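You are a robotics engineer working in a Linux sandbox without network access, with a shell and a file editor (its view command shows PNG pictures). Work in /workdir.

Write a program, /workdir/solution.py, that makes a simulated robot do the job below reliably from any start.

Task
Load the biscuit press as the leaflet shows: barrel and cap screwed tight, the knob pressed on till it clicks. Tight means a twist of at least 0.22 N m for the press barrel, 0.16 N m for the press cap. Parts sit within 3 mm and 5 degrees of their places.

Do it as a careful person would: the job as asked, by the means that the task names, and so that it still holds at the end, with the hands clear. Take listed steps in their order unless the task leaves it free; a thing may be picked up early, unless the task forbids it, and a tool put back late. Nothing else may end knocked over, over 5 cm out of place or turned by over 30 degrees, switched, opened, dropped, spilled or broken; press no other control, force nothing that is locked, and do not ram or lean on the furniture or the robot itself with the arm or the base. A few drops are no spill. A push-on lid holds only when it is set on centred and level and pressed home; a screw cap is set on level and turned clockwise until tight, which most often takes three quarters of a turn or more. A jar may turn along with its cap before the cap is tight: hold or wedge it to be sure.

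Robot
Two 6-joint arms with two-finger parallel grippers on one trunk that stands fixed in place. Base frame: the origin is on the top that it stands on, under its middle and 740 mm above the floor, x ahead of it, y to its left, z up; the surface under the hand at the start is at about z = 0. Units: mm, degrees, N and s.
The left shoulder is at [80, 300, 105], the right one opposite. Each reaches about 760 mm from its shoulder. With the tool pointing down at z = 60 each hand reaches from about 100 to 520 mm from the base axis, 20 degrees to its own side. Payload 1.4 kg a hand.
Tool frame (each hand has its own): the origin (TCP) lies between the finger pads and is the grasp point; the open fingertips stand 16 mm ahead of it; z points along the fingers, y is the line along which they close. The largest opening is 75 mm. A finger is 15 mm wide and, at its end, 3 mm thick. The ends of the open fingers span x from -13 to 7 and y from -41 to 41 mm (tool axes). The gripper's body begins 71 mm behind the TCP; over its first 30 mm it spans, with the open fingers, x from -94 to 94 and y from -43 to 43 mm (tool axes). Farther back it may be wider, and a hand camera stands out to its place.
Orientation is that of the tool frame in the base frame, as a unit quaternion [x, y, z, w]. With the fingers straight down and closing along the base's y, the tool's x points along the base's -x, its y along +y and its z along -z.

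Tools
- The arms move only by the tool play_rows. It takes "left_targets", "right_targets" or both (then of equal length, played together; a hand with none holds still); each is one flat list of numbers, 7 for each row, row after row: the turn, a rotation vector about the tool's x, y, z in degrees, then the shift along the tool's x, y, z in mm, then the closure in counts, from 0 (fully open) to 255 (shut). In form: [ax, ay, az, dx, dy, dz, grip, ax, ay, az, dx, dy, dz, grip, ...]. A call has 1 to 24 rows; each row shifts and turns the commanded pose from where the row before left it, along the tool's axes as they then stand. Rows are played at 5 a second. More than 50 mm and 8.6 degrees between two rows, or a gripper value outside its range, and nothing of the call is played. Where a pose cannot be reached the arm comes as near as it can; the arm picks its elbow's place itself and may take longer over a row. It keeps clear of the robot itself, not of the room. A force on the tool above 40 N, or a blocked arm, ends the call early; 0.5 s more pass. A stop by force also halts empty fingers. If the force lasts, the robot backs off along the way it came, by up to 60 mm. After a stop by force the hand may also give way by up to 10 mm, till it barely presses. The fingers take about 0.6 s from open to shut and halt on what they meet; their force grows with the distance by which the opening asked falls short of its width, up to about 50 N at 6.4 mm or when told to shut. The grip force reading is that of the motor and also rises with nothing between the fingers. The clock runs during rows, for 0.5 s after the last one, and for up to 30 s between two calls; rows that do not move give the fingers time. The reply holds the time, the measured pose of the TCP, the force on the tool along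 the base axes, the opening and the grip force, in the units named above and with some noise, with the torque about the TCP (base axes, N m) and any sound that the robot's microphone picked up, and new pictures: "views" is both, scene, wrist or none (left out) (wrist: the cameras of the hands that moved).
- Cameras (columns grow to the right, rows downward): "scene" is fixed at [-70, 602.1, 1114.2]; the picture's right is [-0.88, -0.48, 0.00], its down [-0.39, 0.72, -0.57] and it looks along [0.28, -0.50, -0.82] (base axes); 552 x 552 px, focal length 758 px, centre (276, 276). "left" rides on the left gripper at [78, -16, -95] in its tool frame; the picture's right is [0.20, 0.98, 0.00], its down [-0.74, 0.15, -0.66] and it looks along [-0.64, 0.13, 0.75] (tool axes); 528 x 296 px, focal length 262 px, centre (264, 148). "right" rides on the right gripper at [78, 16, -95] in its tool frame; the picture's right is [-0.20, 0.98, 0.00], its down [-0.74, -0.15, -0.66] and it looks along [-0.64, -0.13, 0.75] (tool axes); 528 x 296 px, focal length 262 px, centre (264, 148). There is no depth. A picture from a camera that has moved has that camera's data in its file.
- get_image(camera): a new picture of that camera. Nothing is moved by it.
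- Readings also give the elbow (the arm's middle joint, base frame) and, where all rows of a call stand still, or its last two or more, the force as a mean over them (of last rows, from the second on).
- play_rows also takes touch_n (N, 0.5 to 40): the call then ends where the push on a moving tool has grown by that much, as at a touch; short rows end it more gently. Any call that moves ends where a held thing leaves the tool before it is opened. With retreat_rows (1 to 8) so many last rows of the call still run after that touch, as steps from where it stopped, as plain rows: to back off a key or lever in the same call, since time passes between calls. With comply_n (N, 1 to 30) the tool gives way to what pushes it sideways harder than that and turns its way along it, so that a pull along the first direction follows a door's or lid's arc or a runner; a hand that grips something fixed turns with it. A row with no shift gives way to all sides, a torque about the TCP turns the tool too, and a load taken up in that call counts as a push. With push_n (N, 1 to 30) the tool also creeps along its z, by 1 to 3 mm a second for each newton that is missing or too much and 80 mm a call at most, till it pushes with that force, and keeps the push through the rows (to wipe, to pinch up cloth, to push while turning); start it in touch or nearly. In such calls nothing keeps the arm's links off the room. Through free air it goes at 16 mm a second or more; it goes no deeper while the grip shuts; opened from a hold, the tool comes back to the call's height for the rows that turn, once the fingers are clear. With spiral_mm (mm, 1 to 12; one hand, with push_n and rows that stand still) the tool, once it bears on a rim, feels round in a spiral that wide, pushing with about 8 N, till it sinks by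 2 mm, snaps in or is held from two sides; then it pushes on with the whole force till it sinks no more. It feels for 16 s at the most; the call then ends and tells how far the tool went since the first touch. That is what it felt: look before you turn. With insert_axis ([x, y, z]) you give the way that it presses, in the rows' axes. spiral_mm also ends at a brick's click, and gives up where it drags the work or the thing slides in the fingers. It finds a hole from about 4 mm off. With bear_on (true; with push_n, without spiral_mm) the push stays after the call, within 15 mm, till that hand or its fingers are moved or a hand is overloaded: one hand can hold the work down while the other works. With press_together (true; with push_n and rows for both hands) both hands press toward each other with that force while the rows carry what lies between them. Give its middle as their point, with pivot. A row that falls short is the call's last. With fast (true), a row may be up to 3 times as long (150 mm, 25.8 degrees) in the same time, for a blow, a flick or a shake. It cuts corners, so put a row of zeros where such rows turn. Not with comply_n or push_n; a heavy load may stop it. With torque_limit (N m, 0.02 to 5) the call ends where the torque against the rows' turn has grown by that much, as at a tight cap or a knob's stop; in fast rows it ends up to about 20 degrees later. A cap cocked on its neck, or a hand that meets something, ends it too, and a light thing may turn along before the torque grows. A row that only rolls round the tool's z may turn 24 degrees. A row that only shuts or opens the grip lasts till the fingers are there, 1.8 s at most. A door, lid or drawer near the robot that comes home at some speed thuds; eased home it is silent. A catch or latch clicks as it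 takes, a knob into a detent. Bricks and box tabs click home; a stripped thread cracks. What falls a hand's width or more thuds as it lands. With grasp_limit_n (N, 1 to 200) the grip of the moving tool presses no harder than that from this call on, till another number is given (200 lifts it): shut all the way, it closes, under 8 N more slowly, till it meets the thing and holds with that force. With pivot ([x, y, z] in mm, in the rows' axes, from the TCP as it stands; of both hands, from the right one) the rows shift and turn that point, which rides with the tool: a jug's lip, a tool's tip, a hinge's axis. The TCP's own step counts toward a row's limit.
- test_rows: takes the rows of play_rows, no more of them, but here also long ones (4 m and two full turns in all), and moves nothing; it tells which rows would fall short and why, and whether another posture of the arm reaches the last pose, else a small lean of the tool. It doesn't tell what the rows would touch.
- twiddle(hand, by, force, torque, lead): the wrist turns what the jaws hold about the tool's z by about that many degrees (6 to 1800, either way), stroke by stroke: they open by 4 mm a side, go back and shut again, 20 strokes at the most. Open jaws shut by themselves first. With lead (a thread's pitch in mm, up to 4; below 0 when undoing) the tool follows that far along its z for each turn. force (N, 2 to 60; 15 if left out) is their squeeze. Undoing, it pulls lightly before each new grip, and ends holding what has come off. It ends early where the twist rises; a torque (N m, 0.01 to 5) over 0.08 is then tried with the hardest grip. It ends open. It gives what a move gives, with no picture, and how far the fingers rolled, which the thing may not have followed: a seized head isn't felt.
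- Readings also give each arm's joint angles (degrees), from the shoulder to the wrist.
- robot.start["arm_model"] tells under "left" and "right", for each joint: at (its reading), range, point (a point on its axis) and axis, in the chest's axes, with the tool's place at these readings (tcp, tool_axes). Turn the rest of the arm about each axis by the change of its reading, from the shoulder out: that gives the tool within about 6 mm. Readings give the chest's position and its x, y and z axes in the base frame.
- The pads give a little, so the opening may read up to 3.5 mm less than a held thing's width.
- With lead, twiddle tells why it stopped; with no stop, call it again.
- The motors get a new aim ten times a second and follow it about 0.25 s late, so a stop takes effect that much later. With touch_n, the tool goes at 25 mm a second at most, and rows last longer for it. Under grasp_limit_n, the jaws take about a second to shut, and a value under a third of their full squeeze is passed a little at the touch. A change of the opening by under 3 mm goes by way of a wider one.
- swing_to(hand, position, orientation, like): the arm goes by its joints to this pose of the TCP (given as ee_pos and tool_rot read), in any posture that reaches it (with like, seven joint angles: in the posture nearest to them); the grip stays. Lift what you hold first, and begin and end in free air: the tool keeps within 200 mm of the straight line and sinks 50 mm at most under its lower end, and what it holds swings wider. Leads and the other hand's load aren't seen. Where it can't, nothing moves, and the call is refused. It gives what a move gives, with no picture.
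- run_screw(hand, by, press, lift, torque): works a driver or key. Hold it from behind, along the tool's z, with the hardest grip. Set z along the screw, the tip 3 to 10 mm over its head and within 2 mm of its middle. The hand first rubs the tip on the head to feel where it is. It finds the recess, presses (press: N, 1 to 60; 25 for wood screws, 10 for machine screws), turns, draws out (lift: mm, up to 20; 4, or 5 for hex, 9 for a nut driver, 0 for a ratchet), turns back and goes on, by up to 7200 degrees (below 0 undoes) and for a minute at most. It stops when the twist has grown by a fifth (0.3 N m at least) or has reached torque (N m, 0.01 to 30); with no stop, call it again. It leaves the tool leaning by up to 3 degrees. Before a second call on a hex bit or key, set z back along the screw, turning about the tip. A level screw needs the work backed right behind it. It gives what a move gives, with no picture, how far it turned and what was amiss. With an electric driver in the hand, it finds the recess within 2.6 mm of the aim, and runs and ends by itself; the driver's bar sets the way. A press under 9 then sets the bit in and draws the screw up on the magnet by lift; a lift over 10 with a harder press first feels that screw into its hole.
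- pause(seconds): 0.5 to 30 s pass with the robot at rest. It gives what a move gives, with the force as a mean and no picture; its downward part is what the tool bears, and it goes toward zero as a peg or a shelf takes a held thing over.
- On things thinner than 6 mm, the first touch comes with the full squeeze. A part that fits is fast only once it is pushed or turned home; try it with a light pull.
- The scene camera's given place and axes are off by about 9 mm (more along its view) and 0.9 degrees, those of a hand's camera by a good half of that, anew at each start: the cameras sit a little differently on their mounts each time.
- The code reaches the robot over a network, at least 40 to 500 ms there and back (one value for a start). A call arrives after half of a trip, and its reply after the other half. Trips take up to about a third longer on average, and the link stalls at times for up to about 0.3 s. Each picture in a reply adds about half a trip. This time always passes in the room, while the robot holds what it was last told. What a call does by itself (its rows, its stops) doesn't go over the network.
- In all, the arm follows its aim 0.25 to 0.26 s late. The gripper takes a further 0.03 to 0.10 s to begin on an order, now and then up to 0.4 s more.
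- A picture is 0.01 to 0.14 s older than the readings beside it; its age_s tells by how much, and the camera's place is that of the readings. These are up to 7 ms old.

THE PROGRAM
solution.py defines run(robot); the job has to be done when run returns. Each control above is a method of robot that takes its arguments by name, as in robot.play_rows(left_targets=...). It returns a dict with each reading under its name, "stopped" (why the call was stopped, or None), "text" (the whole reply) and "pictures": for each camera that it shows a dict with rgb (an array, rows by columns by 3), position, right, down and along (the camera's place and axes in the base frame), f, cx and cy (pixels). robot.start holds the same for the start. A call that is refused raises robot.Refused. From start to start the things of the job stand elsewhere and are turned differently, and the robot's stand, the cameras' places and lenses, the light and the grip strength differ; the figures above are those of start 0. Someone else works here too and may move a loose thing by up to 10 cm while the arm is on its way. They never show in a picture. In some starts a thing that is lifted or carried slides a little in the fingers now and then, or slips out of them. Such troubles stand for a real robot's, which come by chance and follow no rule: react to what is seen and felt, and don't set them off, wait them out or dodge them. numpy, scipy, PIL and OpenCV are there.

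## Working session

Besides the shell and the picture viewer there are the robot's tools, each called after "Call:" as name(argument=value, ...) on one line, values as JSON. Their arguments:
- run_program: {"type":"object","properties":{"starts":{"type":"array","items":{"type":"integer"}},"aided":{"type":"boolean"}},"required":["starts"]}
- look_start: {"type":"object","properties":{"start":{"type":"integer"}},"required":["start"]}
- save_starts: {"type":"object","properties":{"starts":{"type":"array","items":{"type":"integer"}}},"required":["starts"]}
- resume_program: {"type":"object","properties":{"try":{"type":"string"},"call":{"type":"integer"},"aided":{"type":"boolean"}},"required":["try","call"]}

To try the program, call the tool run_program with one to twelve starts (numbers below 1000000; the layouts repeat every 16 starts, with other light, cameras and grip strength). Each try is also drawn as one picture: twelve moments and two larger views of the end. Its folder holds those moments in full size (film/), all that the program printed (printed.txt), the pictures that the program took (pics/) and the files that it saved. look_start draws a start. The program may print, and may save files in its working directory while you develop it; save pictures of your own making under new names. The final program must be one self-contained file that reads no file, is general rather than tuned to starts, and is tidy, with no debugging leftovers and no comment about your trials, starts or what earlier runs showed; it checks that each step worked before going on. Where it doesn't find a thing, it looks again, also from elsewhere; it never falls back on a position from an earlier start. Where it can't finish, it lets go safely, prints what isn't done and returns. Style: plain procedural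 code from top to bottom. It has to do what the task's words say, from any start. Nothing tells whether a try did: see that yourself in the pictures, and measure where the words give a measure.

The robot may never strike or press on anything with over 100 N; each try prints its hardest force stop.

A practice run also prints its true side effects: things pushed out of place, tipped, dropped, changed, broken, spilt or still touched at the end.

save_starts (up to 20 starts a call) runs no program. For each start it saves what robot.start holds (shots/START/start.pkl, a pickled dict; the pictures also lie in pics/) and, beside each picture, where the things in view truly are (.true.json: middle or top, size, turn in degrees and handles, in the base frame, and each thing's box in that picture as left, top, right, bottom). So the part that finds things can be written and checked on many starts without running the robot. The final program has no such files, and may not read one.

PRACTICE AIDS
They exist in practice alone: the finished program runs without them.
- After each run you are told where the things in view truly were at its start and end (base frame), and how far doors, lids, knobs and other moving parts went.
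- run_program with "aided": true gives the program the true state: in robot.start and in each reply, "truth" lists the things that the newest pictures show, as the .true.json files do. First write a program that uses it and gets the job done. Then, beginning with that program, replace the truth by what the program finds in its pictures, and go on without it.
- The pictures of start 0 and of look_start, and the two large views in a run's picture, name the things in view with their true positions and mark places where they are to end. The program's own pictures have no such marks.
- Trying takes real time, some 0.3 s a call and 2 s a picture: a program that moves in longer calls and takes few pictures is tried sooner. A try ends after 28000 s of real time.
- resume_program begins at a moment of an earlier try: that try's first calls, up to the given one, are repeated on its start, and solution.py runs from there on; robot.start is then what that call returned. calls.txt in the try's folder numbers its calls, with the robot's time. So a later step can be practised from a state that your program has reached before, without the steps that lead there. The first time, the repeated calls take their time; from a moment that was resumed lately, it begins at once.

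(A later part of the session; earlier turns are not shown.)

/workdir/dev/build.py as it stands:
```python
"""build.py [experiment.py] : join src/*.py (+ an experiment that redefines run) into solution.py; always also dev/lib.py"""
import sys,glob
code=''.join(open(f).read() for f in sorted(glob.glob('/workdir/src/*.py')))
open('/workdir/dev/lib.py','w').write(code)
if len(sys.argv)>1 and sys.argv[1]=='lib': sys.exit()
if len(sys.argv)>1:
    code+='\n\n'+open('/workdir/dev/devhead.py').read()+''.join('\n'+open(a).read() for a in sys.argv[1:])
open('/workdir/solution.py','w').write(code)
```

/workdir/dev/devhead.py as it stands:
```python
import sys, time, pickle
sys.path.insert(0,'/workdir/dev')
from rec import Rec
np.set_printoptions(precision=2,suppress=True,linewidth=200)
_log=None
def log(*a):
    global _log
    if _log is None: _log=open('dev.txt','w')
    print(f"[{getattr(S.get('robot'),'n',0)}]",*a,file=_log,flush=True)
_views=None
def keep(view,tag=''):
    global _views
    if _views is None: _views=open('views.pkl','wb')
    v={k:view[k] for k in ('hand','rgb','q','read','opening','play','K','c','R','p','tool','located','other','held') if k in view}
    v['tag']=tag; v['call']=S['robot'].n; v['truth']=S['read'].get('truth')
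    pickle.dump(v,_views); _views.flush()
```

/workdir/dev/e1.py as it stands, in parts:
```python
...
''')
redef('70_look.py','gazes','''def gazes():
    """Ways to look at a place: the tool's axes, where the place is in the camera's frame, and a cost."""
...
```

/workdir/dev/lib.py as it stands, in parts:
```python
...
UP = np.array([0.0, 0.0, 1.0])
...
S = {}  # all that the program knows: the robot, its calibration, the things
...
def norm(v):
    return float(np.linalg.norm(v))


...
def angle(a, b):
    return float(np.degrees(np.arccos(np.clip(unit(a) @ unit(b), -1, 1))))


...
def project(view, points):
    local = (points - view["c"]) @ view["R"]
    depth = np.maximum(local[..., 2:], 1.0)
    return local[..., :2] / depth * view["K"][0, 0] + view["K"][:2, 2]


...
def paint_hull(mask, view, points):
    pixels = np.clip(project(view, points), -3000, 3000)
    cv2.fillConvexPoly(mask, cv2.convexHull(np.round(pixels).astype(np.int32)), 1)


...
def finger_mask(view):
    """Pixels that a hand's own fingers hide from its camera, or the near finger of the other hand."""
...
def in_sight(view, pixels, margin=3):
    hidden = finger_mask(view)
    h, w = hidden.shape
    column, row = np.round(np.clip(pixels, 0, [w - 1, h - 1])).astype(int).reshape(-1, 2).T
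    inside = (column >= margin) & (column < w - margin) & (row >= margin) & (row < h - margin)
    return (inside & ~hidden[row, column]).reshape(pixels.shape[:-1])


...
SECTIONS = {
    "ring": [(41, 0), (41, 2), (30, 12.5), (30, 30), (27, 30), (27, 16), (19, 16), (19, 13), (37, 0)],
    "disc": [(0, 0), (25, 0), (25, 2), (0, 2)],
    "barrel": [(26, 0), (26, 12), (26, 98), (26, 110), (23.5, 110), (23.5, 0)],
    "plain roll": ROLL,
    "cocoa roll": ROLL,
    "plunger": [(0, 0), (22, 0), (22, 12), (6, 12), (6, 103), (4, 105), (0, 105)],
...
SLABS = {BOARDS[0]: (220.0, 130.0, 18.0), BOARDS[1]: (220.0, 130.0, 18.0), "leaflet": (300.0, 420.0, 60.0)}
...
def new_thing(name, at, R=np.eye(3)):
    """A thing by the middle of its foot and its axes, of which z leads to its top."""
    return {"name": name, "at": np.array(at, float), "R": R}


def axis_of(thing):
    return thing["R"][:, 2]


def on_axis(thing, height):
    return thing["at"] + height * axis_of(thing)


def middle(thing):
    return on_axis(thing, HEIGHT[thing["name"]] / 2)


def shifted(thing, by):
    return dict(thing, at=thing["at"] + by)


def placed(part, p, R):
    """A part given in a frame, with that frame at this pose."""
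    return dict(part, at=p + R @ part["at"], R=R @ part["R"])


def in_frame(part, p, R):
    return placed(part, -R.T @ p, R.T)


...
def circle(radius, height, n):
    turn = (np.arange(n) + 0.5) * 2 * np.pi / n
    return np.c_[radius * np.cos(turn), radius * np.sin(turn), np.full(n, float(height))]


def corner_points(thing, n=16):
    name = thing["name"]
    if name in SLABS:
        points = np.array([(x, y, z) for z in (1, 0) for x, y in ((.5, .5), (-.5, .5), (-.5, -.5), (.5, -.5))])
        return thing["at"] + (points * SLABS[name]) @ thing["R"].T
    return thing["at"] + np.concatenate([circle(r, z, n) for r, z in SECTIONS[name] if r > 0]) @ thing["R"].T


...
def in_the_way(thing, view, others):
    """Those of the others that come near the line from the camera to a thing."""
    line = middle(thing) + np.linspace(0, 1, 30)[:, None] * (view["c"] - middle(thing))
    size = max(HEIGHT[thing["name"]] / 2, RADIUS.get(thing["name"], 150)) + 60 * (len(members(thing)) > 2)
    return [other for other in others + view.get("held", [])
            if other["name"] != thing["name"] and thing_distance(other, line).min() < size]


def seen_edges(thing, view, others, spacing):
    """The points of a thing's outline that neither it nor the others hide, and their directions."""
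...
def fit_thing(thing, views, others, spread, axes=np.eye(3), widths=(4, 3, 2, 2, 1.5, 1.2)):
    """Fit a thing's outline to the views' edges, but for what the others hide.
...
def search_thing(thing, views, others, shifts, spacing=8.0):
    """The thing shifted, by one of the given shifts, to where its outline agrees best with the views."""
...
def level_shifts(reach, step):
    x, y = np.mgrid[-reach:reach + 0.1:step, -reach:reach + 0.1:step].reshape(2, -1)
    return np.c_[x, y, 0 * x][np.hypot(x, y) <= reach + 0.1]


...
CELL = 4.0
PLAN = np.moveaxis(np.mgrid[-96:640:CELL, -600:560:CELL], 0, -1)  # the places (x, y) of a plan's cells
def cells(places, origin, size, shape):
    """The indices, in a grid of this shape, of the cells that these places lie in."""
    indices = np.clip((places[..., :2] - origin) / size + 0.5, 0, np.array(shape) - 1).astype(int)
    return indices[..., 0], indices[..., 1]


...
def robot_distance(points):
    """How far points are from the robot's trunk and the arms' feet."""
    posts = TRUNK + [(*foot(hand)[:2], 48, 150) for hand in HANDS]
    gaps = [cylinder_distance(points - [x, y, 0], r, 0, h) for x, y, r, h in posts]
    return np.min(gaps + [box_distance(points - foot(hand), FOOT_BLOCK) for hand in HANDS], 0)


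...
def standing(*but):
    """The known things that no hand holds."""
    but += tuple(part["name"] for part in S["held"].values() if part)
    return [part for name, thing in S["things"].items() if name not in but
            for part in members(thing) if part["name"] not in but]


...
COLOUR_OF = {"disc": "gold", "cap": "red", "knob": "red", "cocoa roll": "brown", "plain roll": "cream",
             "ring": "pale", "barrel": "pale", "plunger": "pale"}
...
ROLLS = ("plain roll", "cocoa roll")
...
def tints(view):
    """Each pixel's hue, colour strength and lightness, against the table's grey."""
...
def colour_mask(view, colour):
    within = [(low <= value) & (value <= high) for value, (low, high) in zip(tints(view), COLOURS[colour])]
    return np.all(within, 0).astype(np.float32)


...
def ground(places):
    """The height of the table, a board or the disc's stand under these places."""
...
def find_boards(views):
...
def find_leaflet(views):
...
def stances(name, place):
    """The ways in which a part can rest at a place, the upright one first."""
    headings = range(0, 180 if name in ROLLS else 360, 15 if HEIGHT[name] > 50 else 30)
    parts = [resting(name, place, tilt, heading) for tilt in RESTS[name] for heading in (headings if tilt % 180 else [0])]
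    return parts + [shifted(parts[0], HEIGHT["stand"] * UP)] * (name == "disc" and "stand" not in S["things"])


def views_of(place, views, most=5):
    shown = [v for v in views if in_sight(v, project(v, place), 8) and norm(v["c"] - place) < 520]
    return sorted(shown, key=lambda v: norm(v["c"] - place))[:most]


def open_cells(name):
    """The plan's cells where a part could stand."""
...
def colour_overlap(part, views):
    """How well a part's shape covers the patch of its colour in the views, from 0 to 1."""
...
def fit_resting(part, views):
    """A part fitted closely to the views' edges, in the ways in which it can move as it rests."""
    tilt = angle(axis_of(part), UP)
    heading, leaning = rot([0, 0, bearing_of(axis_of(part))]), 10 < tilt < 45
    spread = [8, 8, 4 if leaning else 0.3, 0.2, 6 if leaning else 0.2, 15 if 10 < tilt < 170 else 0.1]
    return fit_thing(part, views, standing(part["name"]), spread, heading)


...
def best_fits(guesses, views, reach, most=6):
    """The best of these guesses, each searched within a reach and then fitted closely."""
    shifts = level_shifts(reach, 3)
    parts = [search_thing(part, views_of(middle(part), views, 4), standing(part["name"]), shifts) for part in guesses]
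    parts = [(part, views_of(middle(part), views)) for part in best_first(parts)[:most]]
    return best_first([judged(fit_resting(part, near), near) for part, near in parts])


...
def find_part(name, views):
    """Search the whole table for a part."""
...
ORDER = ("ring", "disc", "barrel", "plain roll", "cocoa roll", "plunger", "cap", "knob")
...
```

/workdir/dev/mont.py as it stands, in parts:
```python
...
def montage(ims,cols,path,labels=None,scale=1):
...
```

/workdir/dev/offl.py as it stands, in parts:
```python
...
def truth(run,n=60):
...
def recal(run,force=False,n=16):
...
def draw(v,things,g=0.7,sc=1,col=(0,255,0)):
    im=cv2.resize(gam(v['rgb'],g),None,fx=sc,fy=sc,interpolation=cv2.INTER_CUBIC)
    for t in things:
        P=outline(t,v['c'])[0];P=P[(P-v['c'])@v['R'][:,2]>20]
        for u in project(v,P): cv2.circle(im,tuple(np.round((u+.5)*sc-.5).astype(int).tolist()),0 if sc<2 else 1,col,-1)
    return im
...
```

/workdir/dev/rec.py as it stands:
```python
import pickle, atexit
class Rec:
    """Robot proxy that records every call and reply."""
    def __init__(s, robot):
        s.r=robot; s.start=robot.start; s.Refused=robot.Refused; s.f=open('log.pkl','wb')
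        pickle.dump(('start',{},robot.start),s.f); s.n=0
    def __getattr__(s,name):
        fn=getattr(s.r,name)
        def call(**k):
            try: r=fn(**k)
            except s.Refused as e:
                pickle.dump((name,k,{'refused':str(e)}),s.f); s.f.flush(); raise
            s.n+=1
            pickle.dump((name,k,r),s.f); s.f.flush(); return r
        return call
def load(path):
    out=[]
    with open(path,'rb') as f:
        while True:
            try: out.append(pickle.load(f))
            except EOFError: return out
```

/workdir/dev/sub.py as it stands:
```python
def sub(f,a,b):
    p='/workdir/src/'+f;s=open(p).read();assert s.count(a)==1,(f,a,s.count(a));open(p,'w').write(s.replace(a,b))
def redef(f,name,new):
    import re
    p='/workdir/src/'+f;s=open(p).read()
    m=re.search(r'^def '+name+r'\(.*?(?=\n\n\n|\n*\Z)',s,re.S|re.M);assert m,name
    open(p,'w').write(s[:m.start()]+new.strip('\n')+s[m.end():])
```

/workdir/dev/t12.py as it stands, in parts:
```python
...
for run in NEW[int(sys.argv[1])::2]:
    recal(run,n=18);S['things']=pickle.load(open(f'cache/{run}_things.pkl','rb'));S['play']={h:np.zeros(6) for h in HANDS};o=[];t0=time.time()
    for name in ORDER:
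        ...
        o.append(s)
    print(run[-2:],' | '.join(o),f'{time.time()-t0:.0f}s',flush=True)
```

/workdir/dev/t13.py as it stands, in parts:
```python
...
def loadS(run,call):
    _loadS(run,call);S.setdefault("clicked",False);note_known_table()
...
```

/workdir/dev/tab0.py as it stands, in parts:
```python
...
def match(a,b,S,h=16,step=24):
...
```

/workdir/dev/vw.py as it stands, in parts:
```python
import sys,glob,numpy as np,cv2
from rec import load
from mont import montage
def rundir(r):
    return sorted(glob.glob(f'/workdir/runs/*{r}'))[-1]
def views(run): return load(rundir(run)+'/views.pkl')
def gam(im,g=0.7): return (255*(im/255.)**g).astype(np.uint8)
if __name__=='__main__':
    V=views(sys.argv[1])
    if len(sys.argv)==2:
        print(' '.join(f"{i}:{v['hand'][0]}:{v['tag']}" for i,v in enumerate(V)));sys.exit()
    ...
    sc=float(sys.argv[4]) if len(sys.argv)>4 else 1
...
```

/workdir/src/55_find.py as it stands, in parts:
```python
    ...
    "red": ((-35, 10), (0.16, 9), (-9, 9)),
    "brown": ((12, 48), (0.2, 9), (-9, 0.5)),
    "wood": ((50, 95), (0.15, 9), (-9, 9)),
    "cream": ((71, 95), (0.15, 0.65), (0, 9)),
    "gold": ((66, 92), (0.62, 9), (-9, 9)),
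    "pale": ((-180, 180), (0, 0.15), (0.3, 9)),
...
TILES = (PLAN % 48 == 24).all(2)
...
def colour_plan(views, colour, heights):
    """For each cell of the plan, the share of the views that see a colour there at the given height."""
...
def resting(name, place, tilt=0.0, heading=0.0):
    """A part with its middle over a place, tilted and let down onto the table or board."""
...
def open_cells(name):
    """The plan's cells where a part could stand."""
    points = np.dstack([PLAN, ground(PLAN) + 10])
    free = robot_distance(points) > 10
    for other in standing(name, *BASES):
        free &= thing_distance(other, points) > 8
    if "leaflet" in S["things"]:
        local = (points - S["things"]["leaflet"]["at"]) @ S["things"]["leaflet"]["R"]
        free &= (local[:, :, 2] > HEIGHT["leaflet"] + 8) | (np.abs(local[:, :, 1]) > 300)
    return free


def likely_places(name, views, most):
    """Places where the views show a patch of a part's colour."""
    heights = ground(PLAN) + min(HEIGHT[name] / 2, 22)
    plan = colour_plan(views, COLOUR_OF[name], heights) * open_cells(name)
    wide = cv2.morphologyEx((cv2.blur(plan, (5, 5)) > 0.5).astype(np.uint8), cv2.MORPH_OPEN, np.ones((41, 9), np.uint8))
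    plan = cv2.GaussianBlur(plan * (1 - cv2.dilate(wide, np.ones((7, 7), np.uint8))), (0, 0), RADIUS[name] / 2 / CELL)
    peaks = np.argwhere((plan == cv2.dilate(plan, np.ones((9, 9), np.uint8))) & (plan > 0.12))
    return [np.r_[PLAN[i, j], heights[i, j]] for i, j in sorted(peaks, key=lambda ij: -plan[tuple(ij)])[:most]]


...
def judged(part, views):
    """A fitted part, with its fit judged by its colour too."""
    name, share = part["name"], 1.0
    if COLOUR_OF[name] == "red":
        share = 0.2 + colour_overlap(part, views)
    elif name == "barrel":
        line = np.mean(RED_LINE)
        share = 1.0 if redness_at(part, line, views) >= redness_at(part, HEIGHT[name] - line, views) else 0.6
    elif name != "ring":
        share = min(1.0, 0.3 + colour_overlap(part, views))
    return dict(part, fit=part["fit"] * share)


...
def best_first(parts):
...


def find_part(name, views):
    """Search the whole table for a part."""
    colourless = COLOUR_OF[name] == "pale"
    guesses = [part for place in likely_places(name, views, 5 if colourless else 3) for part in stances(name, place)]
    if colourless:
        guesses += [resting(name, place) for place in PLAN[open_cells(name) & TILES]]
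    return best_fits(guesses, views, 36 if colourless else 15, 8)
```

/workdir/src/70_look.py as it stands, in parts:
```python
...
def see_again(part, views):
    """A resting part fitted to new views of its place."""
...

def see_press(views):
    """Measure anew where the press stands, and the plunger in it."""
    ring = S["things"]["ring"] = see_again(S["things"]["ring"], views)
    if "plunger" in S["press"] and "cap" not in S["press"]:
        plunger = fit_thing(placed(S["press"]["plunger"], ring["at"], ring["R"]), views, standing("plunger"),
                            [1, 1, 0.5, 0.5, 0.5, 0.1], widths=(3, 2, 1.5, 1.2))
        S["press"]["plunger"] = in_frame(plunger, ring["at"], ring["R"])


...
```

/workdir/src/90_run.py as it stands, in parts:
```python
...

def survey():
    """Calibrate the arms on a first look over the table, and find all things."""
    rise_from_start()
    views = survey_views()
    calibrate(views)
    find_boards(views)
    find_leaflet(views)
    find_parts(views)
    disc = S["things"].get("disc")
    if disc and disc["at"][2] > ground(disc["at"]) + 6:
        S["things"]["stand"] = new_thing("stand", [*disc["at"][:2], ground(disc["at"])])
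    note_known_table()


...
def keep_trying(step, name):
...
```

```bash
cd /workdir/dev; cat > t31.py <<'E'
from offl import *
import sys,glob
def allruns():
    R={}
    for d in sorted(glob.glob('/workdir/runs/0[2-9]*_start*')):
        b=os.path.basename(d)
        if int(b[:3])>=26 and os.path.exists(d+'/dev.txt') and 'first board' in open(d+'/dev.txt').readline(): R.setdefault(b.split('start')[1],b)
    return list(R.values())
if __name__=='__main__':
    for run in allruns()[int(sys.argv[1])::2]:
        t=time.time();V=recal(run);print(run,len(V),round(time.time()-t),len(truth(run)),flush=True)
E
(OMP_NUM_THREADS=1 python3 t31.py 0 > /tmp/a0.txt 2>&1 &  OMP_NUM_THREADS=1 python3 t31.py 1 > /tmp/a1.txt 2>&1; wait); cat /tmp/a0.txt /tmp/a1.txt | tr '\n' ';'; cat ../src/30_table.py | sed -n 150,279p
```

```text
026_start50 16 12 0;026_start52 16 9 0;028_start54 16 11 11;028_start56 16 10 11;029_start58 16 13 11;029_start60 16 13 11;029_start62 16 11 11;029_start64 16 11 11;029_start66 16 10 11;029_start70 16 10 11;042_start72 16 10 11;042_start74 16 11 11;042_start76 16 10 11;042_start78 16 13 11;042_start80 16 12 11;042_start84 16 11 11;026_start51 16 11 0;026_start53 16 11 0;028_start55 16 13 11;029_start57 16 11 11;029_start59 16 12 11;029_start61 16 13 11;029_start63 16 12 11;029_start65 16 10 11;029_start69 16 13 11;042_start71 16 10 11;042_start73 16 12 11;042_start75 16 11 11;042_start77 16 11 11;042_start79 16 9 11;042_start82 16 11 11;    if agree is None or agree.sum() < 8:
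        return None
    pairs = pairs[agree.ravel() > 0]
    return pairs[:, :2] + MAP_ORIGIN, pairs[:, 2:] + MAP_ORIGIN


def table_rays(view, places):
    return (np.c_[places, np.zeros(len(places))] - view["c"]) @ view["R"]


def table_hits(view, directions):
    """Where rays meet the table, and how that moves with the camera's pose."""
    d = directions @ view["R"].T
    d = d * (-view["c"][2] / d[:, 2:])
    shift = np.concatenate([np.tile(np.eye(2), (len(d), 1, 1)), -d[:, :2, None] / d[:, 2:, None]], 2)
    turn = shift @ np.stack([np.cross(e, d) for e in np.eye(3)], 2)
    return view["c"][:2] + d[:, :2], np.concatenate([shift, turn], 2)


def adjust_arms(views, matches):
    """Fit both arms' errors so that all views agree on the table's speckle."""
    n = len(ERROR_MEAN)
    prior = block_diag(*[S["prior"][hand][1] for hand in HANDS], np.diag(np.tile(PLAY_SPREAD, len(views)) ** -2.0))
    mean = np.concatenate([S["prior"][hand][0] for hand in HANDS] + [np.zeros(6 * len(views))])
    columns = [np.r_[HANDS.index(v["hand"]) * n + np.arange(n), 2 * n + 6 * k + np.arange(6)]
               for k, v in enumerate(views)]
    for width in (8.0, 3.0, 1.0, 0.4, 0.3):
        x = np.concatenate([S["error"][hand] for hand in HANDS] + [v["play"] for v in views])
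        H, g = prior.copy(), prior @ (x - mean)
        slopes = [pose_slopes(v) for v in views]
        for a, b, rays_a, rays_b in matches:
            (hit_a, Ja), (hit_b, Jb) = table_hits(views[a], rays_a), table_hits(views[b], rays_b)
            miss = hit_a - hit_b
            J = np.concatenate([Ja, -Jb], 2)
            J[:, :, [2, 8]] -= miss[:, :, None] / (views[a]["c"][2] + views[b]["c"][2])
            weight = 1 / (width ** 2 + (miss ** 2).sum(1))
            chain = np.zeros((12, len(x)))
            chain[:6, columns[a]], chain[6:, columns[b]] = slopes[a], slopes[b]
            H += chain.T @ np.einsum("n,nai,naj->ij", weight, J, J) @ chain
            g += chain.T @ np.einsum("n,nai,na->i", weight, J, miss)
        x = x - np.linalg.solve(H, g)
        for k, hand in enumerate(HANDS):
            S["error"][hand] = x[k * n:(k + 1) * n]
        for view, column in zip(views, columns):
            view["play"] = x[column[-6:]]
            place_view(view)
    doubt = np.linalg.inv(H)
    S["doubt"] = {hand: doubt[k * n:(k + 1) * n, k * n:(k + 1) * n] for k, hand in enumerate(HANDS)}


def calibrate(views):
    """Calibrate the arms on overlapping views, and map the table's speckle."""
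    for reach, partners in ((45, 3), (20, 5), (4, 8)):
        for hand in HANDS:
            calibrate_mount(hand, [v for v in views if v["hand"] == hand and v["opening"] < 2])
        for view in views:
            place_view(view)
        flat = [flatten(v) for v in views]
        seen = np.array([(w[::4, ::4] > 0).ravel() for _, w in flat], np.float32)
        shared = seen @ seen.T * 16 * (1 - np.eye(len(views)))
        pairs = {tuple(sorted((a, int(b)))) for a in range(len(views))
                 for b in np.argsort(-shared[a])[:partners] if shared[a, b] > 5000}
        matches = []
        for a, b in sorted(pairs):
            found = match_speckle(flat[a], flat[b], reach)
            if found:
                matches.append((a, b, table_rays(views[a], found[0]), table_rays(views[b], found[1])))
        adjust_arms(views, matches)
    S["map"] = [np.zeros(MAP_SHAPE, np.float32), np.zeros(MAP_SHAPE, np.float32)]
    for view in views:
        add_to_map(view)
    return sum(views[a]["hand"] != views[b]["hand"] for a, b, _, _ in matches)


def add_to_map(view):
    texture, weight = flatten(view)
    total = S["map"][1] + weight
    S["map"] = [(S["map"][0] * S["map"][1] + texture * weight) / np.maximum(total, 1e-6), total]


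def locate_view(view):
    """Correct a view's pose, and with it the arm's calibration, on the mapped speckle."""
    hand, n = view["hand"], len(ERROR_MEAN)
    flat = flatten(view)
    found = match_speckle(flat, S["map"], 6) or match_speckle(flat, S["map"], 20)
    view["located"] = 0 if found is None else len(found[0])
    if found is None:
        view["play"] = S["play"][hand].copy()
        place_view(view)
        return
    directions = table_rays(view, found[0])
    before = np.r_[S["error"][hand], np.zeros(6)]
    prior = np.diag(np.r_[np.zeros(n), (1.5 * PLAY_SPREAD) ** -2])
    prior[:n, :n] = np.linalg.inv(S["doubt"][hand])
    slopes = pose_slopes(view)
    for width in (2.0, 0.6, 0.4):
        x = np.r_[S["error"][hand], view["play"]]
        hit, J = table_hits(view, directions)
        miss, J = hit - found[1], J @ slopes
        weight = 1 / (width ** 2 + (miss ** 2).sum(1))
        H = prior + np.einsum("n,nai,naj->ij", weight, J, J)
        x = x - np.linalg.solve(H, prior @ (x - before) + np.einsum("n,nai,na->i", weight, J, miss))
        S["error"][hand], view["play"] = x[:n], x[n:]
        place_view(view)
    S["doubt"][hand] = np.linalg.inv(H)[:n, :n]
    S["play"][hand] = view["play"].copy()
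    if view["located"] > 25:
        add_to_map(view)


def look(hand):
    """A new picture from a hand's camera, with the camera's true pose."""
    view = new_view(hand, S["robot"].get_image(camera=hand)["pictures"][hand])
    if "map" in S:
        locate_view(view)
    view["held"] = [placed(part, *tool(holder)) for holder, part in S["held"].items() if part]
    return view


def begin(robot):
    S.clear()
    S.update(robot=robot, read=dict(robot.start), things={}, press={}, mount={}, aim={}, prior={}, grey={},
             held=dict.fromkeys(HANDS), grip=dict.fromkeys(HANDS, 0.0),
             play={hand: np.zeros(6) for hand in HANDS}, lag={hand: np.zeros(6) for hand in HANDS},
             error={hand: ERROR_MEAN.copy() for hand in HANDS}, barred={hand: [] for hand in HANDS},
             chance=np.random.default_rng(0), clicked=False)
    for hand in HANDS:
        c, R = picture_pose(robot.start["pictures"][hand])
        p, tool_R = S["aim"][hand] = read_pose(hand)
        S["mount"][hand] = (tool_R.T @ (c - p), tool_R.T @ R)
```

```bash
cd /workdir/dev; cat > t32.py <<'E'
"""survey eval: t32.py K [names] ; caches bases"""
from t31 import *
def bases(run):
    V=recal(run);S['press']={};fn=f'cache/{run}_bases.pkl'
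    if os.path.exists(fn): S['things']=pickle.load(open(fn,'rb'))
    else: find_boards(V);find_leaflet(V);pickle.dump(S['things'],open(fn,'wb'))
    return V
def truemap(run,T):
    """rigid map from truth by the things found in the run itself"""
    import re
    F={}
    for l in open(rundir(run)+'/dev.txt'):
        if '=====' in l: break
        m=re.match(r'\[\d+\]   (\D+?) \[(.*?)\] tilt (\S+)@',l)
        if m and float(m[3])<3 and m[1].split()[0] in T: F[m[1].split()[0]]=[float(x) for x in m[2].split()][:2]
    A=np.array([T[k]['centre'][:2] for k in F])@[1,1j];B=np.array(list(F.values()))@[1,1j];ok=abs(A-B)<30
    a,b=np.linalg.lstsq(np.c_[A,np.ones(len(A))][ok],B[ok],rcond=None)[0]
    def f(k):
        z=np.array(T[k]['centre'][:2])@[1,1j]*a+b;return np.array([z.real,z.imag,T[k]['centre'][2]])
    return f
if __name__=='__main__':
  names=[n for n in COLOUR_OF if len(sys.argv)<3 or n.split()[0] in sys.argv[2].split(',')]
  for run in [r for r in allruns() if truth(r)][int(sys.argv[1])::2]:
    V=bases(run);T=truth(run);t0=time.time();f=truemap(run,T);o=[]
    fn=f'cache/{run}_things.pkl'
    if len(names)<8:
        old=pickle.load(open(fn,'rb'));S['things'].update({n:old[n] for n in list(COLOUR_OF)[:list(COLOUR_OF).index(names[0])] if n in old})
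    for n in names:
        C=find_part(n,V);k=n.split()[0]
        if not C: o.append(k+':NONE');continue
        t=C[0]
        if t['fit']>.25: S['things'][n]=t
        e=norm((middle(t)-f(k))[:2])
        wrong=[c['fit'] for c in C if norm(middle(c)-middle(t))>15 or angle(axis_of(c),axis_of(t))>25 and (n not in ROLLS or angle(axis_of(c),-axis_of(t))>25)]
        o.append(f"{k[:4]}{'!!%.0f'%e if e>4 else ''} {t['fit']:.2f}>{max(wrong+[0]):.2f}".replace('0.','.'))
    print(run[9:],len([n for n in SLABS if n in S['things']]),' '.join(o),f'{time.time()-t0:.0f}s',flush=True)
    if len(names)==8: pickle.dump(S['things'],open(fn,'wb'))
E
cat > ev.sh <<'E'
#!/bin/bash
export OMP_NUM_THREADS=1
s=$1; shift
python3 $s 0 "$@" > /tmp/a0.txt 2>&1 & python3 $s 1 "$@" > /tmp/a1.txt 2>&1; wait; sort -n /tmp/a0.txt /tmp/a1.txt
E
chmod +x ev.sh; time ./ev.sh t32.py
```

```text
54 3 disc .68>.00 cap .78>.61 knob .58>.58 coco .56>.19 plai .73>.28 ring .66>.23 barr .51>.29 plun .62>.09 25s
55 3 disc .64>.00 cap .75>.64 knob .64>.55 coco .60>.26 plai .42>.31 ring .64>.22 barr .45>.25 plun .55>.26 25s
56 3 disc .72>.00 cap .77>.58 knob .64>.58 coco .58>.33 plai .56>.22 ring .65>.28 barr .42>.29 plun .55>.17 31s
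57 3 disc .66>.00 cap .69>.60 knob .47>.47 coco .58>.30 plai .66>.28 ring .66>.50 barr .43>.30 plun .55>.06 26s
58 3 disc .65>.00 cap .68>.52 knob .64>.61 coco .64>.21 plai .71>.32 ring .63>.39 barr .42>.19 plun .28>.09 30s
59 3 disc .68>.00 cap .84>.65 knob .71>.42 coco .60>.20 plai .74>.32 ring .69>.24 barr .46>.28 plun .62>.28 29s
60 3 disc .70>.00 cap .75>.63 knob .69>.43 coco .57>.27 plai .51>.43 ring .65>.25 barr .40>.27 plun .55>.15 23s
61 3 disc .67>.00 cap .77>.64 knob .68>.53 coco .60>.26 plai .71>.25 ring .68>.42 barr .41>.22 plun .56>.16 21s
62 3 disc .54>.00 cap .66>.41 knob .66>.62 coco .63>.21 plai .68>.31 ring .63>.28 barr .49>.28 plun .54>.15 27s
63 3 disc .68>.00 cap .77>.59 knob .61>.52 coco .62>.23 plai .72>.30 ring .66>.32 barr .38>.28 plun .54>.18 23s
64 3 disc .68>.00 cap .72>.42 knob .65>.52 coco .54>.17 plai .73>.27 ring .69>.39 barr .51>.17 plun .56>.16 27s
65 3 disc .43>.00 cap .78>.63 knob .57>.45 coco .58>.31 plai .72>.31 ring .64>.26 barr .48>.28 plun .62>.19 28s
66 3 disc .67>.00 cap .72>.55 knob .68>.49 coco .56>.20 plai .56>.45 ring .64>.33 barr .43>.22 plun .53>.18 23s
69 3 disc .68>.00 cap .64>.50 knob .63>.43 coco .49>.33 plai .55>.24 ring .65>.55 barr .38>.35 plun .52>.14 28s
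70 3 disc .67>.00 cap .79>.62 knob .59>.58 coco .57>.20 plai .72>.28 ring .66>.24 barr .55>.32 plun .63>.14 24s
71 3 disc .51>.00 cap .77>.64 knob .66>.54 coco .63>.26 plai!!57 .10>.08 ring .64>.22 barr .45>.28 plun .56>.24 28s
72 3 disc .65>.00 cap .76>.61 knob .65>.62 coco .63>.29 plai .54>.16 ring .65>.27 barr .38>.29 plun .52>.17 31s
73 3 disc .67>.00 cap .71>.60 knob .50>.45 coco .58>.31 plai .65>.30 ring .66>.49 barr .44>.24 plun .55>.17 29s
74 3 disc .66>.00 cap .65>.52 knob .62>.62 coco .63>.23 plai .70>.33 ring .63>.40 barr .42>.21 plun .24>.15 21s
75 3 disc .65>.00 cap .80>.62 knob .68>.43 coco .59>.20 plai .73>.33 ring .68>.23 barr .42>.21 plun .59>.29 21s
76 3 disc .70>.00 cap .69>.59 knob .69>.42 coco .54>.27 plai .53>.42 ring .70>.32 barr .46>.24 plun .58>.07 21s
77 3 disc .65>.00 cap .79>.66 knob .65>.51 coco .59>.26 plai .55>.19 ring .67>.46 barr .35>.18 plun .56>.18 19s
78 3 disc .61>.00 cap .68>.59 knob .70>.65 coco .65>.22 plai .68>.30 ring .59>.31 barr .46>.27 plun .54>.15 21s
79 3 disc .69>.00 cap .83>.61 knob .69>.61 coco .66>.27 plai .73>.30 ring .65>.33 barr .35>.26 plun .59>.14 20s
80 3 disc .68>.00 cap .72>.48 knob .68>.52 coco .55>.22 plai .73>.27 ring .69>.39 barr .49>.23 plun .54>.08 21s
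82 3 disc .68>.00 cap .55>.40 knob .70>.54 coco .57>.17 plai .58>.42 ring .64>.36 barr .43>.16 plun .54>.14 19s
84 3 disc .59>.09 cap .76>.54 knob .63>.34 coco .61>.28 plai .48>.34 ring .67>.27 barr .51>.15 plun .58>.19 21s
real	6m11.251s
user	11m42.823s
sys	0m2.885s
```

```bash
cd /workdir/dev; cat > t33.py <<'E'
from t32 import *
ims=[]
for run,n in (('042_start74','plunger'),('042_start71','plain roll')):
    V=bases(run);T=truth(run);f=truemap(run,T);k=n.split()[0];S['things']=pickle.load(open(f'cache/{run}_things.pkl','rb'))
    print(T[k]);at=f(k)
    vs=views_of(at,V)
    C=best_fits(stances(n,at),V,12)
    t=C[0];print(t['at'],angle(axis_of(t),UP),t['fit'],fit_resting(t,vs)['fit'],colour_overlap(t,vs),open_cells(n)[cells(at,PLAN[0,0],CELL,PLAN.shape[:2])],ground(at))
    for v in vs[:4]:
        c=project(v,at);im=draw(v,[t],0.8,1);m=v['rgb'].copy();m[colour_mask(v,COLOUR_OF[n])>0]=(255,0,255)
        ims+=[cv2.resize(cv2.getRectSubPix(a,(150,150),(float(c[0]),float(c[1]))),None,fx=2,fy=2) for a in (im,m)]
montage(ims,4,'/tmp/m.png',['']*len(ims),1)
E
OMP_NUM_THREADS=1 python3 t33.py
```

```text
{'name': 'press plunger', 'centre': [266.0, -112.0, 71.0], 'size': [44.0, 44.0, 105.0], 'yaw': 177.0, 'tilt': 0, 'foot_top_z': [18.0, 123.0]}
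[ 270.04 -117.83   18.13] 0.057360174161204175 0.575753243930816 0.575891116856511 0.744448240519303 True 18.000702146873955
{'name': 'plain dough roll', 'centre': [491.0, 162.0, 21.0], 'size': [42.0, 42.0, 30.0], 'yaw': 88.0, 'tilt': 90, 'foot_top_z': [-6.0, 48.0]}
[470.36 169.86  20.67] 90.0145721920455 0.38331829468515044 0.42337854182286927 0.6033158107561666 True 0.0
```

View /tmp/m.png

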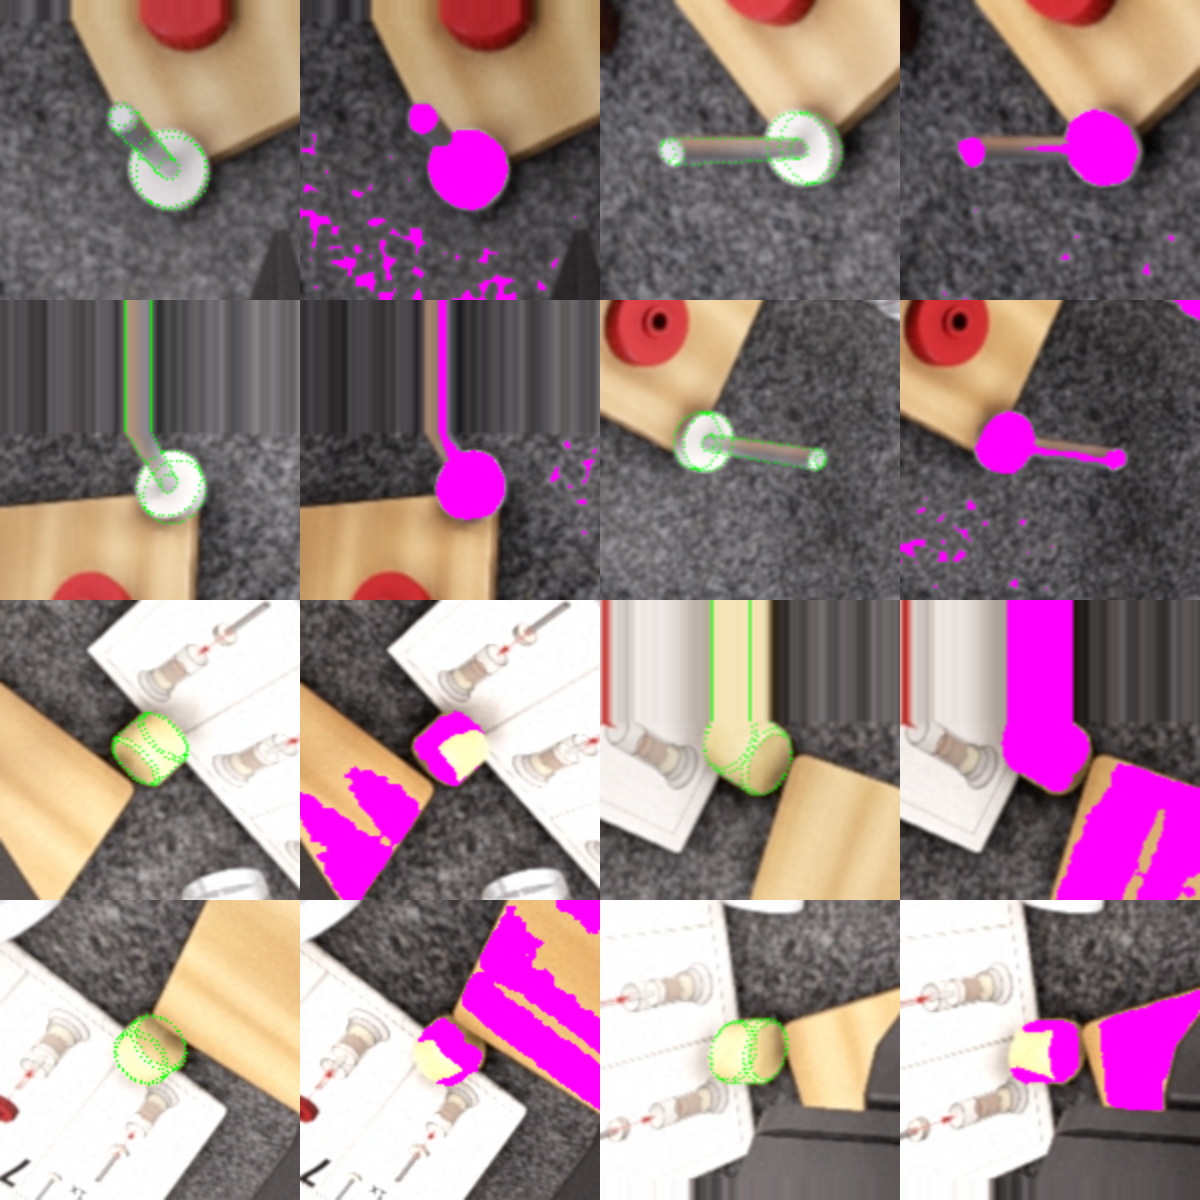

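```bash
cd /workdir/dev; cat > t34.py <<'E'
from t32 import *
for run in [r for r in allruns() if truth(r)][int(sys.argv[1])::2]:
    V=bases(run);S['things']=pickle.load(open(f'cache/{run}_things.pkl','rb'));o=[]
    for n in ('plain roll','cocoa roll','disc'):
        if n not in S['things']: continue
        part=S['things'][n];X=[]
        for v in views_of(middle(part),V):
            m=np.zeros(v['rgb'].shape[:2],np.uint8);paint_hull(m,v,corner_points(part));m=(cv2.erode(m,np.ones((3,3),np.uint8))>0)&~finger_mask(v)
            X.append(np.stack([t[m] for t in tints(v)],1))
        P=np.percentile(np.concatenate(X),[10 if n!='disc' else 30,90],axis=0)
        o.append(f"{n[:4]} h{P[0,0]:.0f}-{P[1,0]:.0f} s{P[0,1]:.2f}-{P[1,1]:.2f} l{P[0,2]:.1f}..{P[1,2]:.1f}".replace('0.','.'))
    print(run[9:],' | '.join(o))
E
./ev.sh t34.py
```

```text
54 plai h69-80 s.25-.55 l-...1.1 | coco h17-32 s.24-.55 l-1.3...3 | disc h81-84 s.78-1.12 l.8..1.0
55 plai h73-89 s.24-.45 l.2..1.0 | coco h24-31 s.34-.58 l-1.1...1 | disc h77-95 s.72-1.11 l.4..1.1
56 plai h70-74 s.29-.42 l.6..1.1 | coco h24-33 s.36-.63 l-.9..-.1 | disc h75-80 s.72-1.22 l.1..1.1
57 plai h75-83 s.23-.41 l.3..1.0 | coco h27-47 s.36-.68 l-.8..-.1 | disc h76-84 s.78-1.12 l.4..1.0
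58 plai h72-78 s.24-.40 l.3..1.0 | coco h21-28 s.24-.47 l-1.4...2 | disc h76-83 s.80-1.08 l.5...8
59 plai h70-78 s.33-.46 l.1..1.1 | coco h21-30 s.23-.49 l-1.2...4 | disc h76-84 s.78-1.11 l.4..1.1
60 plai h70-76 s.31-.45 l.4..1.1 | coco h26-41 s.39-.69 l-.7..-.1 | disc h75-82 s.80-1.11 l.4..1.0
61 plai h70-76 s.19-.45 l.1..1.1 | coco h23-31 s.37-.63 l-1.2...0 | disc h76-83 s.78-1.11 l.4..1.0
62 plai h73-81 s.21-.38 l.2...9 | coco h22-30 s.22-.47 l-1.4...3 | disc h78-89 s.47-1.04 l.4..1.0
63 plai h71-76 s.35-.48 l.2..1.0 | coco h21-30 s.22-.48 l-1.3...4 | disc h75-83 s.71-1.17 l.5..1.2
64 plai h72-84 s.31-.45 l.3..1.1 | coco h16-27 s.22-.44 l-1.3...3 | disc h77-97 s.73-1.12 l.5..1.2
65 plai h69-75 s.26-.44 l.2..1.1 | coco h21-29 s.22-.51 l-.8...3 | disc h76-82 s.50-1.13 l.8..1.1
66 plai h71-81 s.26-.46 l.5..1.1 | coco h14-34 s.23-.52 l-1.4...2 | disc h80-84 s.72-1.02 l.7...9
69 plai h77-82 s.28-.40 l.7..1.0 | coco h20-32 s.18-.55 l-1.1...4 | disc h76-91 s.72-1.14 l.3...9
70 plai h68-84 s.19-.54 l-...1.1 | coco h17-32 s.19-.53 l-1.2...4 | disc h79-86 s.74-1.05 l.6...9
71 coco h24-31 s.34-.59 l-1.1...2 | disc h77-98 s.60-1.06 l.4..1.0
72 plai h66-79 s.25-.53 l.1..1.0 | coco h21-31 s.40-.61 l-1.5..-.2 | disc h75-87 s.57-1.11 l.1..1.1
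73 plai h74-80 s.24-.42 l.4..1.0 | coco h27-46 s.39-.70 l-.9..-.1 | disc h76-84 s.76-1.10 l.4...9
74 plai h74-80 s.27-.39 l.5..1.0 | coco h21-29 s.27-.48 l-1.3...2 | disc h75-82 s.92-1.10 l.4...8
75 plai h70-75 s.32-.44 l.2..1.1 | coco h20-28 s.23-.47 l-1.2...4 | disc h75-85 s.74-1.09 l.4..1.0
76 plai h71-80 s.29-.45 l.5..1.2 | coco h24-42 s.35-.69 l-.5..-.0 | disc h76-83 s.85-1.20 l.3..1.0
77 plai h69-73 s.24-.43 l.1..1.0 | coco h21-30 s.35-.61 l-1.3..-.1 | disc h74-80 s.78-1.13 l.4..1.0
78 plai h69-79 s.22-.40 l.1...9 | coco h21-29 s.24-.45 l-1.4...3 | disc h76-89 s.59-1.08 l.4...9
79 plai h70-78 s.30-.44 l.2..1.0 | coco h19-29 s.24-.51 l-1.5...3 | disc h81-85 s.64-.94 l.8..1.1
80 plai h71-74 s.33-.42 l.4..1.1 | coco h23-30 s.24-.42 l-.8...2 | disc h75-83 s.72-1.08 l.5..1.1
82 plai h69-78 s.32-.48 l.4..1.2 | coco h15-33 s.21-.50 l-1.5...3 | disc h77-82 s.80-1.11 l.7...9
84 plai h75-84 s.22-.40 l.5..1.1 | coco h26-33 s.38-.67 l-1.1...0 | disc h82-98 s.52-1.03 l.7..1.1
```

```bash
cd /workdir/dev; cat > e2.py <<'E'
from sub import *
sub('55_find.py','"brown": ((12, 48), (0.2, 9), (-9, 0.5)),','"brown": ((11, 52), (0.18, 9), (-9, 0.5)),')
sub('55_find.py','"cream": ((71, 95), (0.15, 0.65), (0, 9)),','"cream": ((58, 125), (0.14, 0.62), (-0.3, 9)),')
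sub('55_find.py','"gold": ((66, 92), (0.62, 9), (-9, 9)),','"gold": ((66, 105), (0.62, 9), (-9, 9)),')
sub('55_find.py','''    plan = colour_plan(views, COLOUR_OF[name], heights) * open_cells(name)
''','''    plan = colour_plan(views, COLOUR_OF[name], heights) * open_cells(name)
    if COLOUR_OF[name] == "cream":
        plan *= cv2.dilate(ground(PLAN), np.ones((3, 3), np.uint8)) == 0
''')
redef('55_find.py','colour_overlap','''def colour_overlap(part, views, margin=0.0):
    """How well a part's shape and the patch of its colour, within a margin round it, cover each other; 0 to 1."""
    rims = [part["at"] + circle(r, z, 24) @ part["R"].T for r, z in SECTIONS[part["name"]]]
    both, either = 0.0, 1.0
    for view in views:
        shape = np.zeros(view["rgb"].shape[:2], np.uint8)
        for a, b in zip(rims, rims[1:]):
            paint_hull(shape, view, np.r_[a, b])
        reach = int(margin * view["K"][0, 0] / norm(view["c"] - middle(part)))
        near = (cv2.dilate(shape, np.ones((2 * reach + 1,) * 2, np.uint8)) > 0) & ~finger_mask(view)
        coloured = colour_mask(view, COLOUR_OF[part["name"]])[near] > 0
        both, either = both + (coloured & (shape[near] > 0)).sum(), either + (coloured | (shape[near] > 0)).sum()
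    return both / either
''')
sub('55_find.py','share = 0.2 + colour_overlap(part, views)','share = 0.2 + colour_overlap(part, views, 6.0)')
redef('55_find.py','best_fits','''def search_ground(part, views, reach):
    """A resting part shifted to where it fits best within a reach, up onto a board or down from it."""
    shifts = level_shifts(reach, 3)
    if not 10 < angle(axis_of(part), UP) < 45:
        shifts[:, 2] = ground(middle(part) + shifts) - ground(middle(part))
    return search_thing(part, views_of(middle(part), views, 4), standing(part["name"]), shifts)


def best_fits(guesses, views, reach, most=6):
    """The best of these guesses, each searched within a reach and then fitted closely."""
    parts = best_first([search_ground(part, views, reach) for part in guesses])[:most]
    parts = [(part, views_of(middle(part), views)) for part in parts]
    return best_first([judged(fit_resting(part, near), near) for part, near in parts])
''')
redef('55_find.py','find_part','''def find_part(name, views):
    """Search the whole table for a part: where its colour shows, and all over where its colour would not stand out."""
    colour, tiles = COLOUR_OF[name], PLAN[open_cells(name) & TILES]
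    guesses = [part for place in likely_places(name, views, 5 if colour == "pale" else 3) for part in stances(name, place)]
    if colour == "pale":
        guesses += [resting(name, place) for place in tiles]
    if colour == "cream":
        guesses += [part for place in tiles[ground(tiles) > 0] for part in stances(name, place)]
    return best_fits(guesses, views, 36 if colour in ("pale", "cream") else 15, 8)
''')
redef('70_look.py','see_press','''def shows(view, part):
    """Whether a view has a fair share of a part's outline in sight."""
    points, _ = seen_edges(part, view, in_the_way(part, view, standing(part["name"])), 4.0)
    return len(points) > 0 and in_sight(view, project(view, points)).sum() > 50


def see_press(views):
    """Measure anew where the press stands, and the plunger in it, if the views show it."""
    ring = S["things"]["ring"]
    if any(shows(view, ring) for view in views):
        ring = S["things"]["ring"] = see_again(ring, views)
    if "plunger" in S["press"] and "cap" not in S["press"]:
        plunger = fit_thing(placed(S["press"]["plunger"], ring["at"], ring["R"]), views, standing("plunger"),
                            [1, 1, 0.5, 0.5, 0.5, 0.1], widths=(3, 2, 1.5, 1.2))
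        S["press"]["plunger"] = in_frame(plunger, ring["at"], ring["R"])
''')
E
python3 e2.py; python3 build.py lib; time ./ev.sh t32.py
```

```text
54 3 disc .68>.00 cap .78>.61 knob .57>.57 coco .56>.19 plai .73>.28 ring .66>.23 barr .51>.29 plun .62>.09 23s
55 3 disc .64>.00 cap .75>.63 knob .64>.55 coco .60>.26 plai .42>.31 ring .64>.22 barr .45>.25 plun .55>.14 26s
56 3 disc .72>.00 cap .77>.57 knob .64>.58 coco .58>.41 plai .56>.20 ring .65>.28 barr .42>.29 plun .55>.19 27s
57 3 disc .66>.00 cap .69>.60 knob .47>.47 coco .58>.30 plai .66>.25 ring .66>.50 barr .43>.30 plun .55>.06 24s
58 3 disc .65>.00 cap .68>.52 knob .64>.61 coco .64>.21 plai .71>.32 ring .63>.39 barr .42>.18 plun .60>.10 24s
59 3 disc .68>.00 cap .84>.65 knob .71>.42 coco .60>.20 plai .74>.32 ring .69>.24 barr .46>.28 plun .62>.16 28s
60 3 disc .70>.00 cap .75>.63 knob .69>.43 coco .57>.27 plai .52>.44 ring .65>.25 barr .40>.27 plun .57>.17 26s
61 3 disc .67>.00 cap .77>.64 knob .68>.53 coco .60>.26 plai .71>.29 ring .68>.42 barr .41>.22 plun .56>.18 29s
62 3 disc .54>.00 cap .66>.50 knob .66>.62 coco .63>.21 plai .68>.31 ring .63>.28 barr .49>.28 plun .54>.17 34s
63 3 disc .68>.00 cap .77>.59 knob .61>.52 coco .62>.23 plai .72>.30 ring .66>.32 barr .38>.23 plun .54>.20 31s
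64 3 disc .68>.00 cap .72>.42 knob .65>.52 coco .54>.17 plai .73>.27 ring .69>.27 barr .51>.17 plun .56>.18 27s
65 3 disc .43>.00 cap .78>.63 knob .57>.45 coco .58>.31 plai .72>.32 ring .64>.26 barr .48>.28 plun .62>.22 25s
66 3 disc .67>.00 cap .72>.55 knob .68>.49 coco .56>.20 plai .56>.45 ring .64>.33 barr .43>.22 plun .53>.19 27s
69 3 disc .68>.00 cap .64>.50 knob .63>.43 coco .49>.34 plai .56>.28 ring .65>.55 barr .38>.35 plun .52>.16 27s
70 3 disc .67>.00 cap .79>.62 knob .58>.57 coco .57>.20 plai .72>.29 ring .66>.24 barr .55>.32 plun .63>.17 32s
71 3 disc .64>.00 cap .77>.64 knob .66>.54 coco .63>.26 plai .42>.30 ring .64>.22 barr .45>.28 plun .56>.20 35s
72 3 disc .66>.00 cap .76>.61 knob .65>.62 coco .63>.34 plai .54>.24 ring .65>.27 barr .38>.29 plun .52>.18 33s
73 3 disc .67>.00 cap .71>.60 knob .50>.45 coco .58>.31 plai .65>.30 ring .66>.49 barr .44>.24 plun .55>.19 36s
74 3 disc .66>.00 cap .65>.52 knob .62>.62 coco .63>.23 plai .70>.33 ring .63>.40 barr .42>.21 plun .58>.16 35s
75 3 disc .65>.00 cap .80>.62 knob .68>.43 coco .59>.20 plai .73>.33 ring .68>.23 barr .42>.21 plun .59>.19 32s
76 3 disc .70>.00 cap .69>.59 knob .69>.42 coco .54>.27 plai .53>.42 ring .70>.32 barr .46>.24 plun .58>.08 26s
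77 3 disc .65>.00 cap .79>.66 knob .65>.51 coco .59>.26 plai .72>.27 ring .67>.46 barr .35>.18 plun .56>.20 28s
78 3 disc .61>.00 cap .68>.53 knob .70>.65 coco .65>.22 plai .68>.30 ring .59>.31 barr .46>.27 plun .54>.18 33s
79 3 disc .70>.00 cap .83>.61 knob .69>.61 coco .66>.27 plai .73>.29 ring .65>.33 barr .37>.22 plun .59>.18 28s
80 3 disc .68>.00 cap .72>.48 knob .68>.52 coco .55>.22 plai .73>.27 ring .69>.27 barr .49>.23 plun .54>.08 38s
82 3 disc .68>.00 cap .55>.40 knob .70>.54 coco .57>.17 plai .58>.44 ring .64>.36 barr .43>.16 plun .54>.16 26s
84 3 disc .59>.09 cap .76>.54 knob .63>.34 coco .61>.28 plai .48>.34 ring .67>.27 barr .51>.15 plun .58>.19 36s
real	7m1.720s
user	13m6.156s
sys	0m4.977s
```

```bash
cd /workdir/dev; cat > e3.py <<'E'
from sub import *
sub('55_find.py','''    free = robot_distance(points) > 10
''','''    free = (robot_distance(points) > 10) & (PLAN[:, :, 0] > -10)
''')
sub('55_find.py','''    if colour == "pale":
        guesses +=''','''    if name == "plunger":
        guesses = [shifted(part, (middle(part) - on_axis(part, 6)) * [1, 1, 0]) for part in guesses]
    if colour == "pale":
        guesses +=''')
sub('90_run.py','''        survey()
        for name in ORDER:
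''','''        survey()
        for name in ORDER:
            if name not in S["things"]:
                keep_trying(locate, name)
        for name in ORDER:
''')
E
python3 e3.py; python3 build.py lib; cat > t35.py <<'E'
from t13 import *
from vw import views
from offl import draw,montage
loadS('042_start74',408);V=views('042_start74')[104:120]
print(likely_places('plunger',V,5))
C=find_part('plunger',V)
for c in C[:4]: print(middle(c),angle(axis_of(c),UP),c['fit'])
at=middle(C[0]);ims=[]
for v in views_of(at,V)[:4]:
    c=project(v,at);ims+=[cv2.resize(cv2.getRectSubPix(draw(v,C[:1],0.8,1),(150,150),(float(c[0]),float(c[1]))),None,fx=2,fy=2)]
montage(ims,4,'/tmp/m.png',['']*len(ims),1)
loadS('042_start77',303);V=views('042_start77');S['held']['right']=new_thing('plunger',[0,0,0])
for i in (83,84,70,71,72,73,74,75):
    v=V[i];p=S['things']['ring'];pts,_=seen_edges(p,v,in_the_way(p,v,standing('ring')),4.0);print(i,in_sight(v,project(v,pts)).sum() if len(pts) else 0)
E
OMP_NUM_THREADS=1 python3 t35.py
```

```text
[array([ 228., -580.,   22.]), array([ 208., -120.,   22.]), array([ 160., -200.,   22.]), array([ 136., -128.,   22.]), array([ 132., -420.,   22.])]
[ 164.68 -121.42   15.05] 99.09378223043215 0.4542285641194987
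[ 165.89 -127.9    15.13] 99.09088292021377 0.287942343441105
[ 147.63 -125.39   15.08] 98.9965036690623 0.10643888846552228
[ 252.24 -112.76   15.15] 99.00364506209819 0.08098997630398698
83 0
84 17
70 0
71 208
72 0
73 230
74 0
75 260
```

View /tmp/m.png

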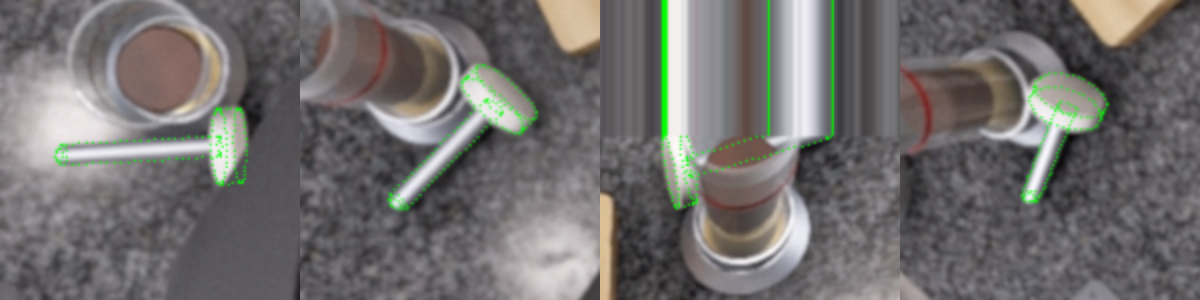

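```bash
cd /workdir/dev; python3 build.py trace.py; python3 -m pyflakes ../solution.py 2>/dev/null | head
```

```text
(no output)
```

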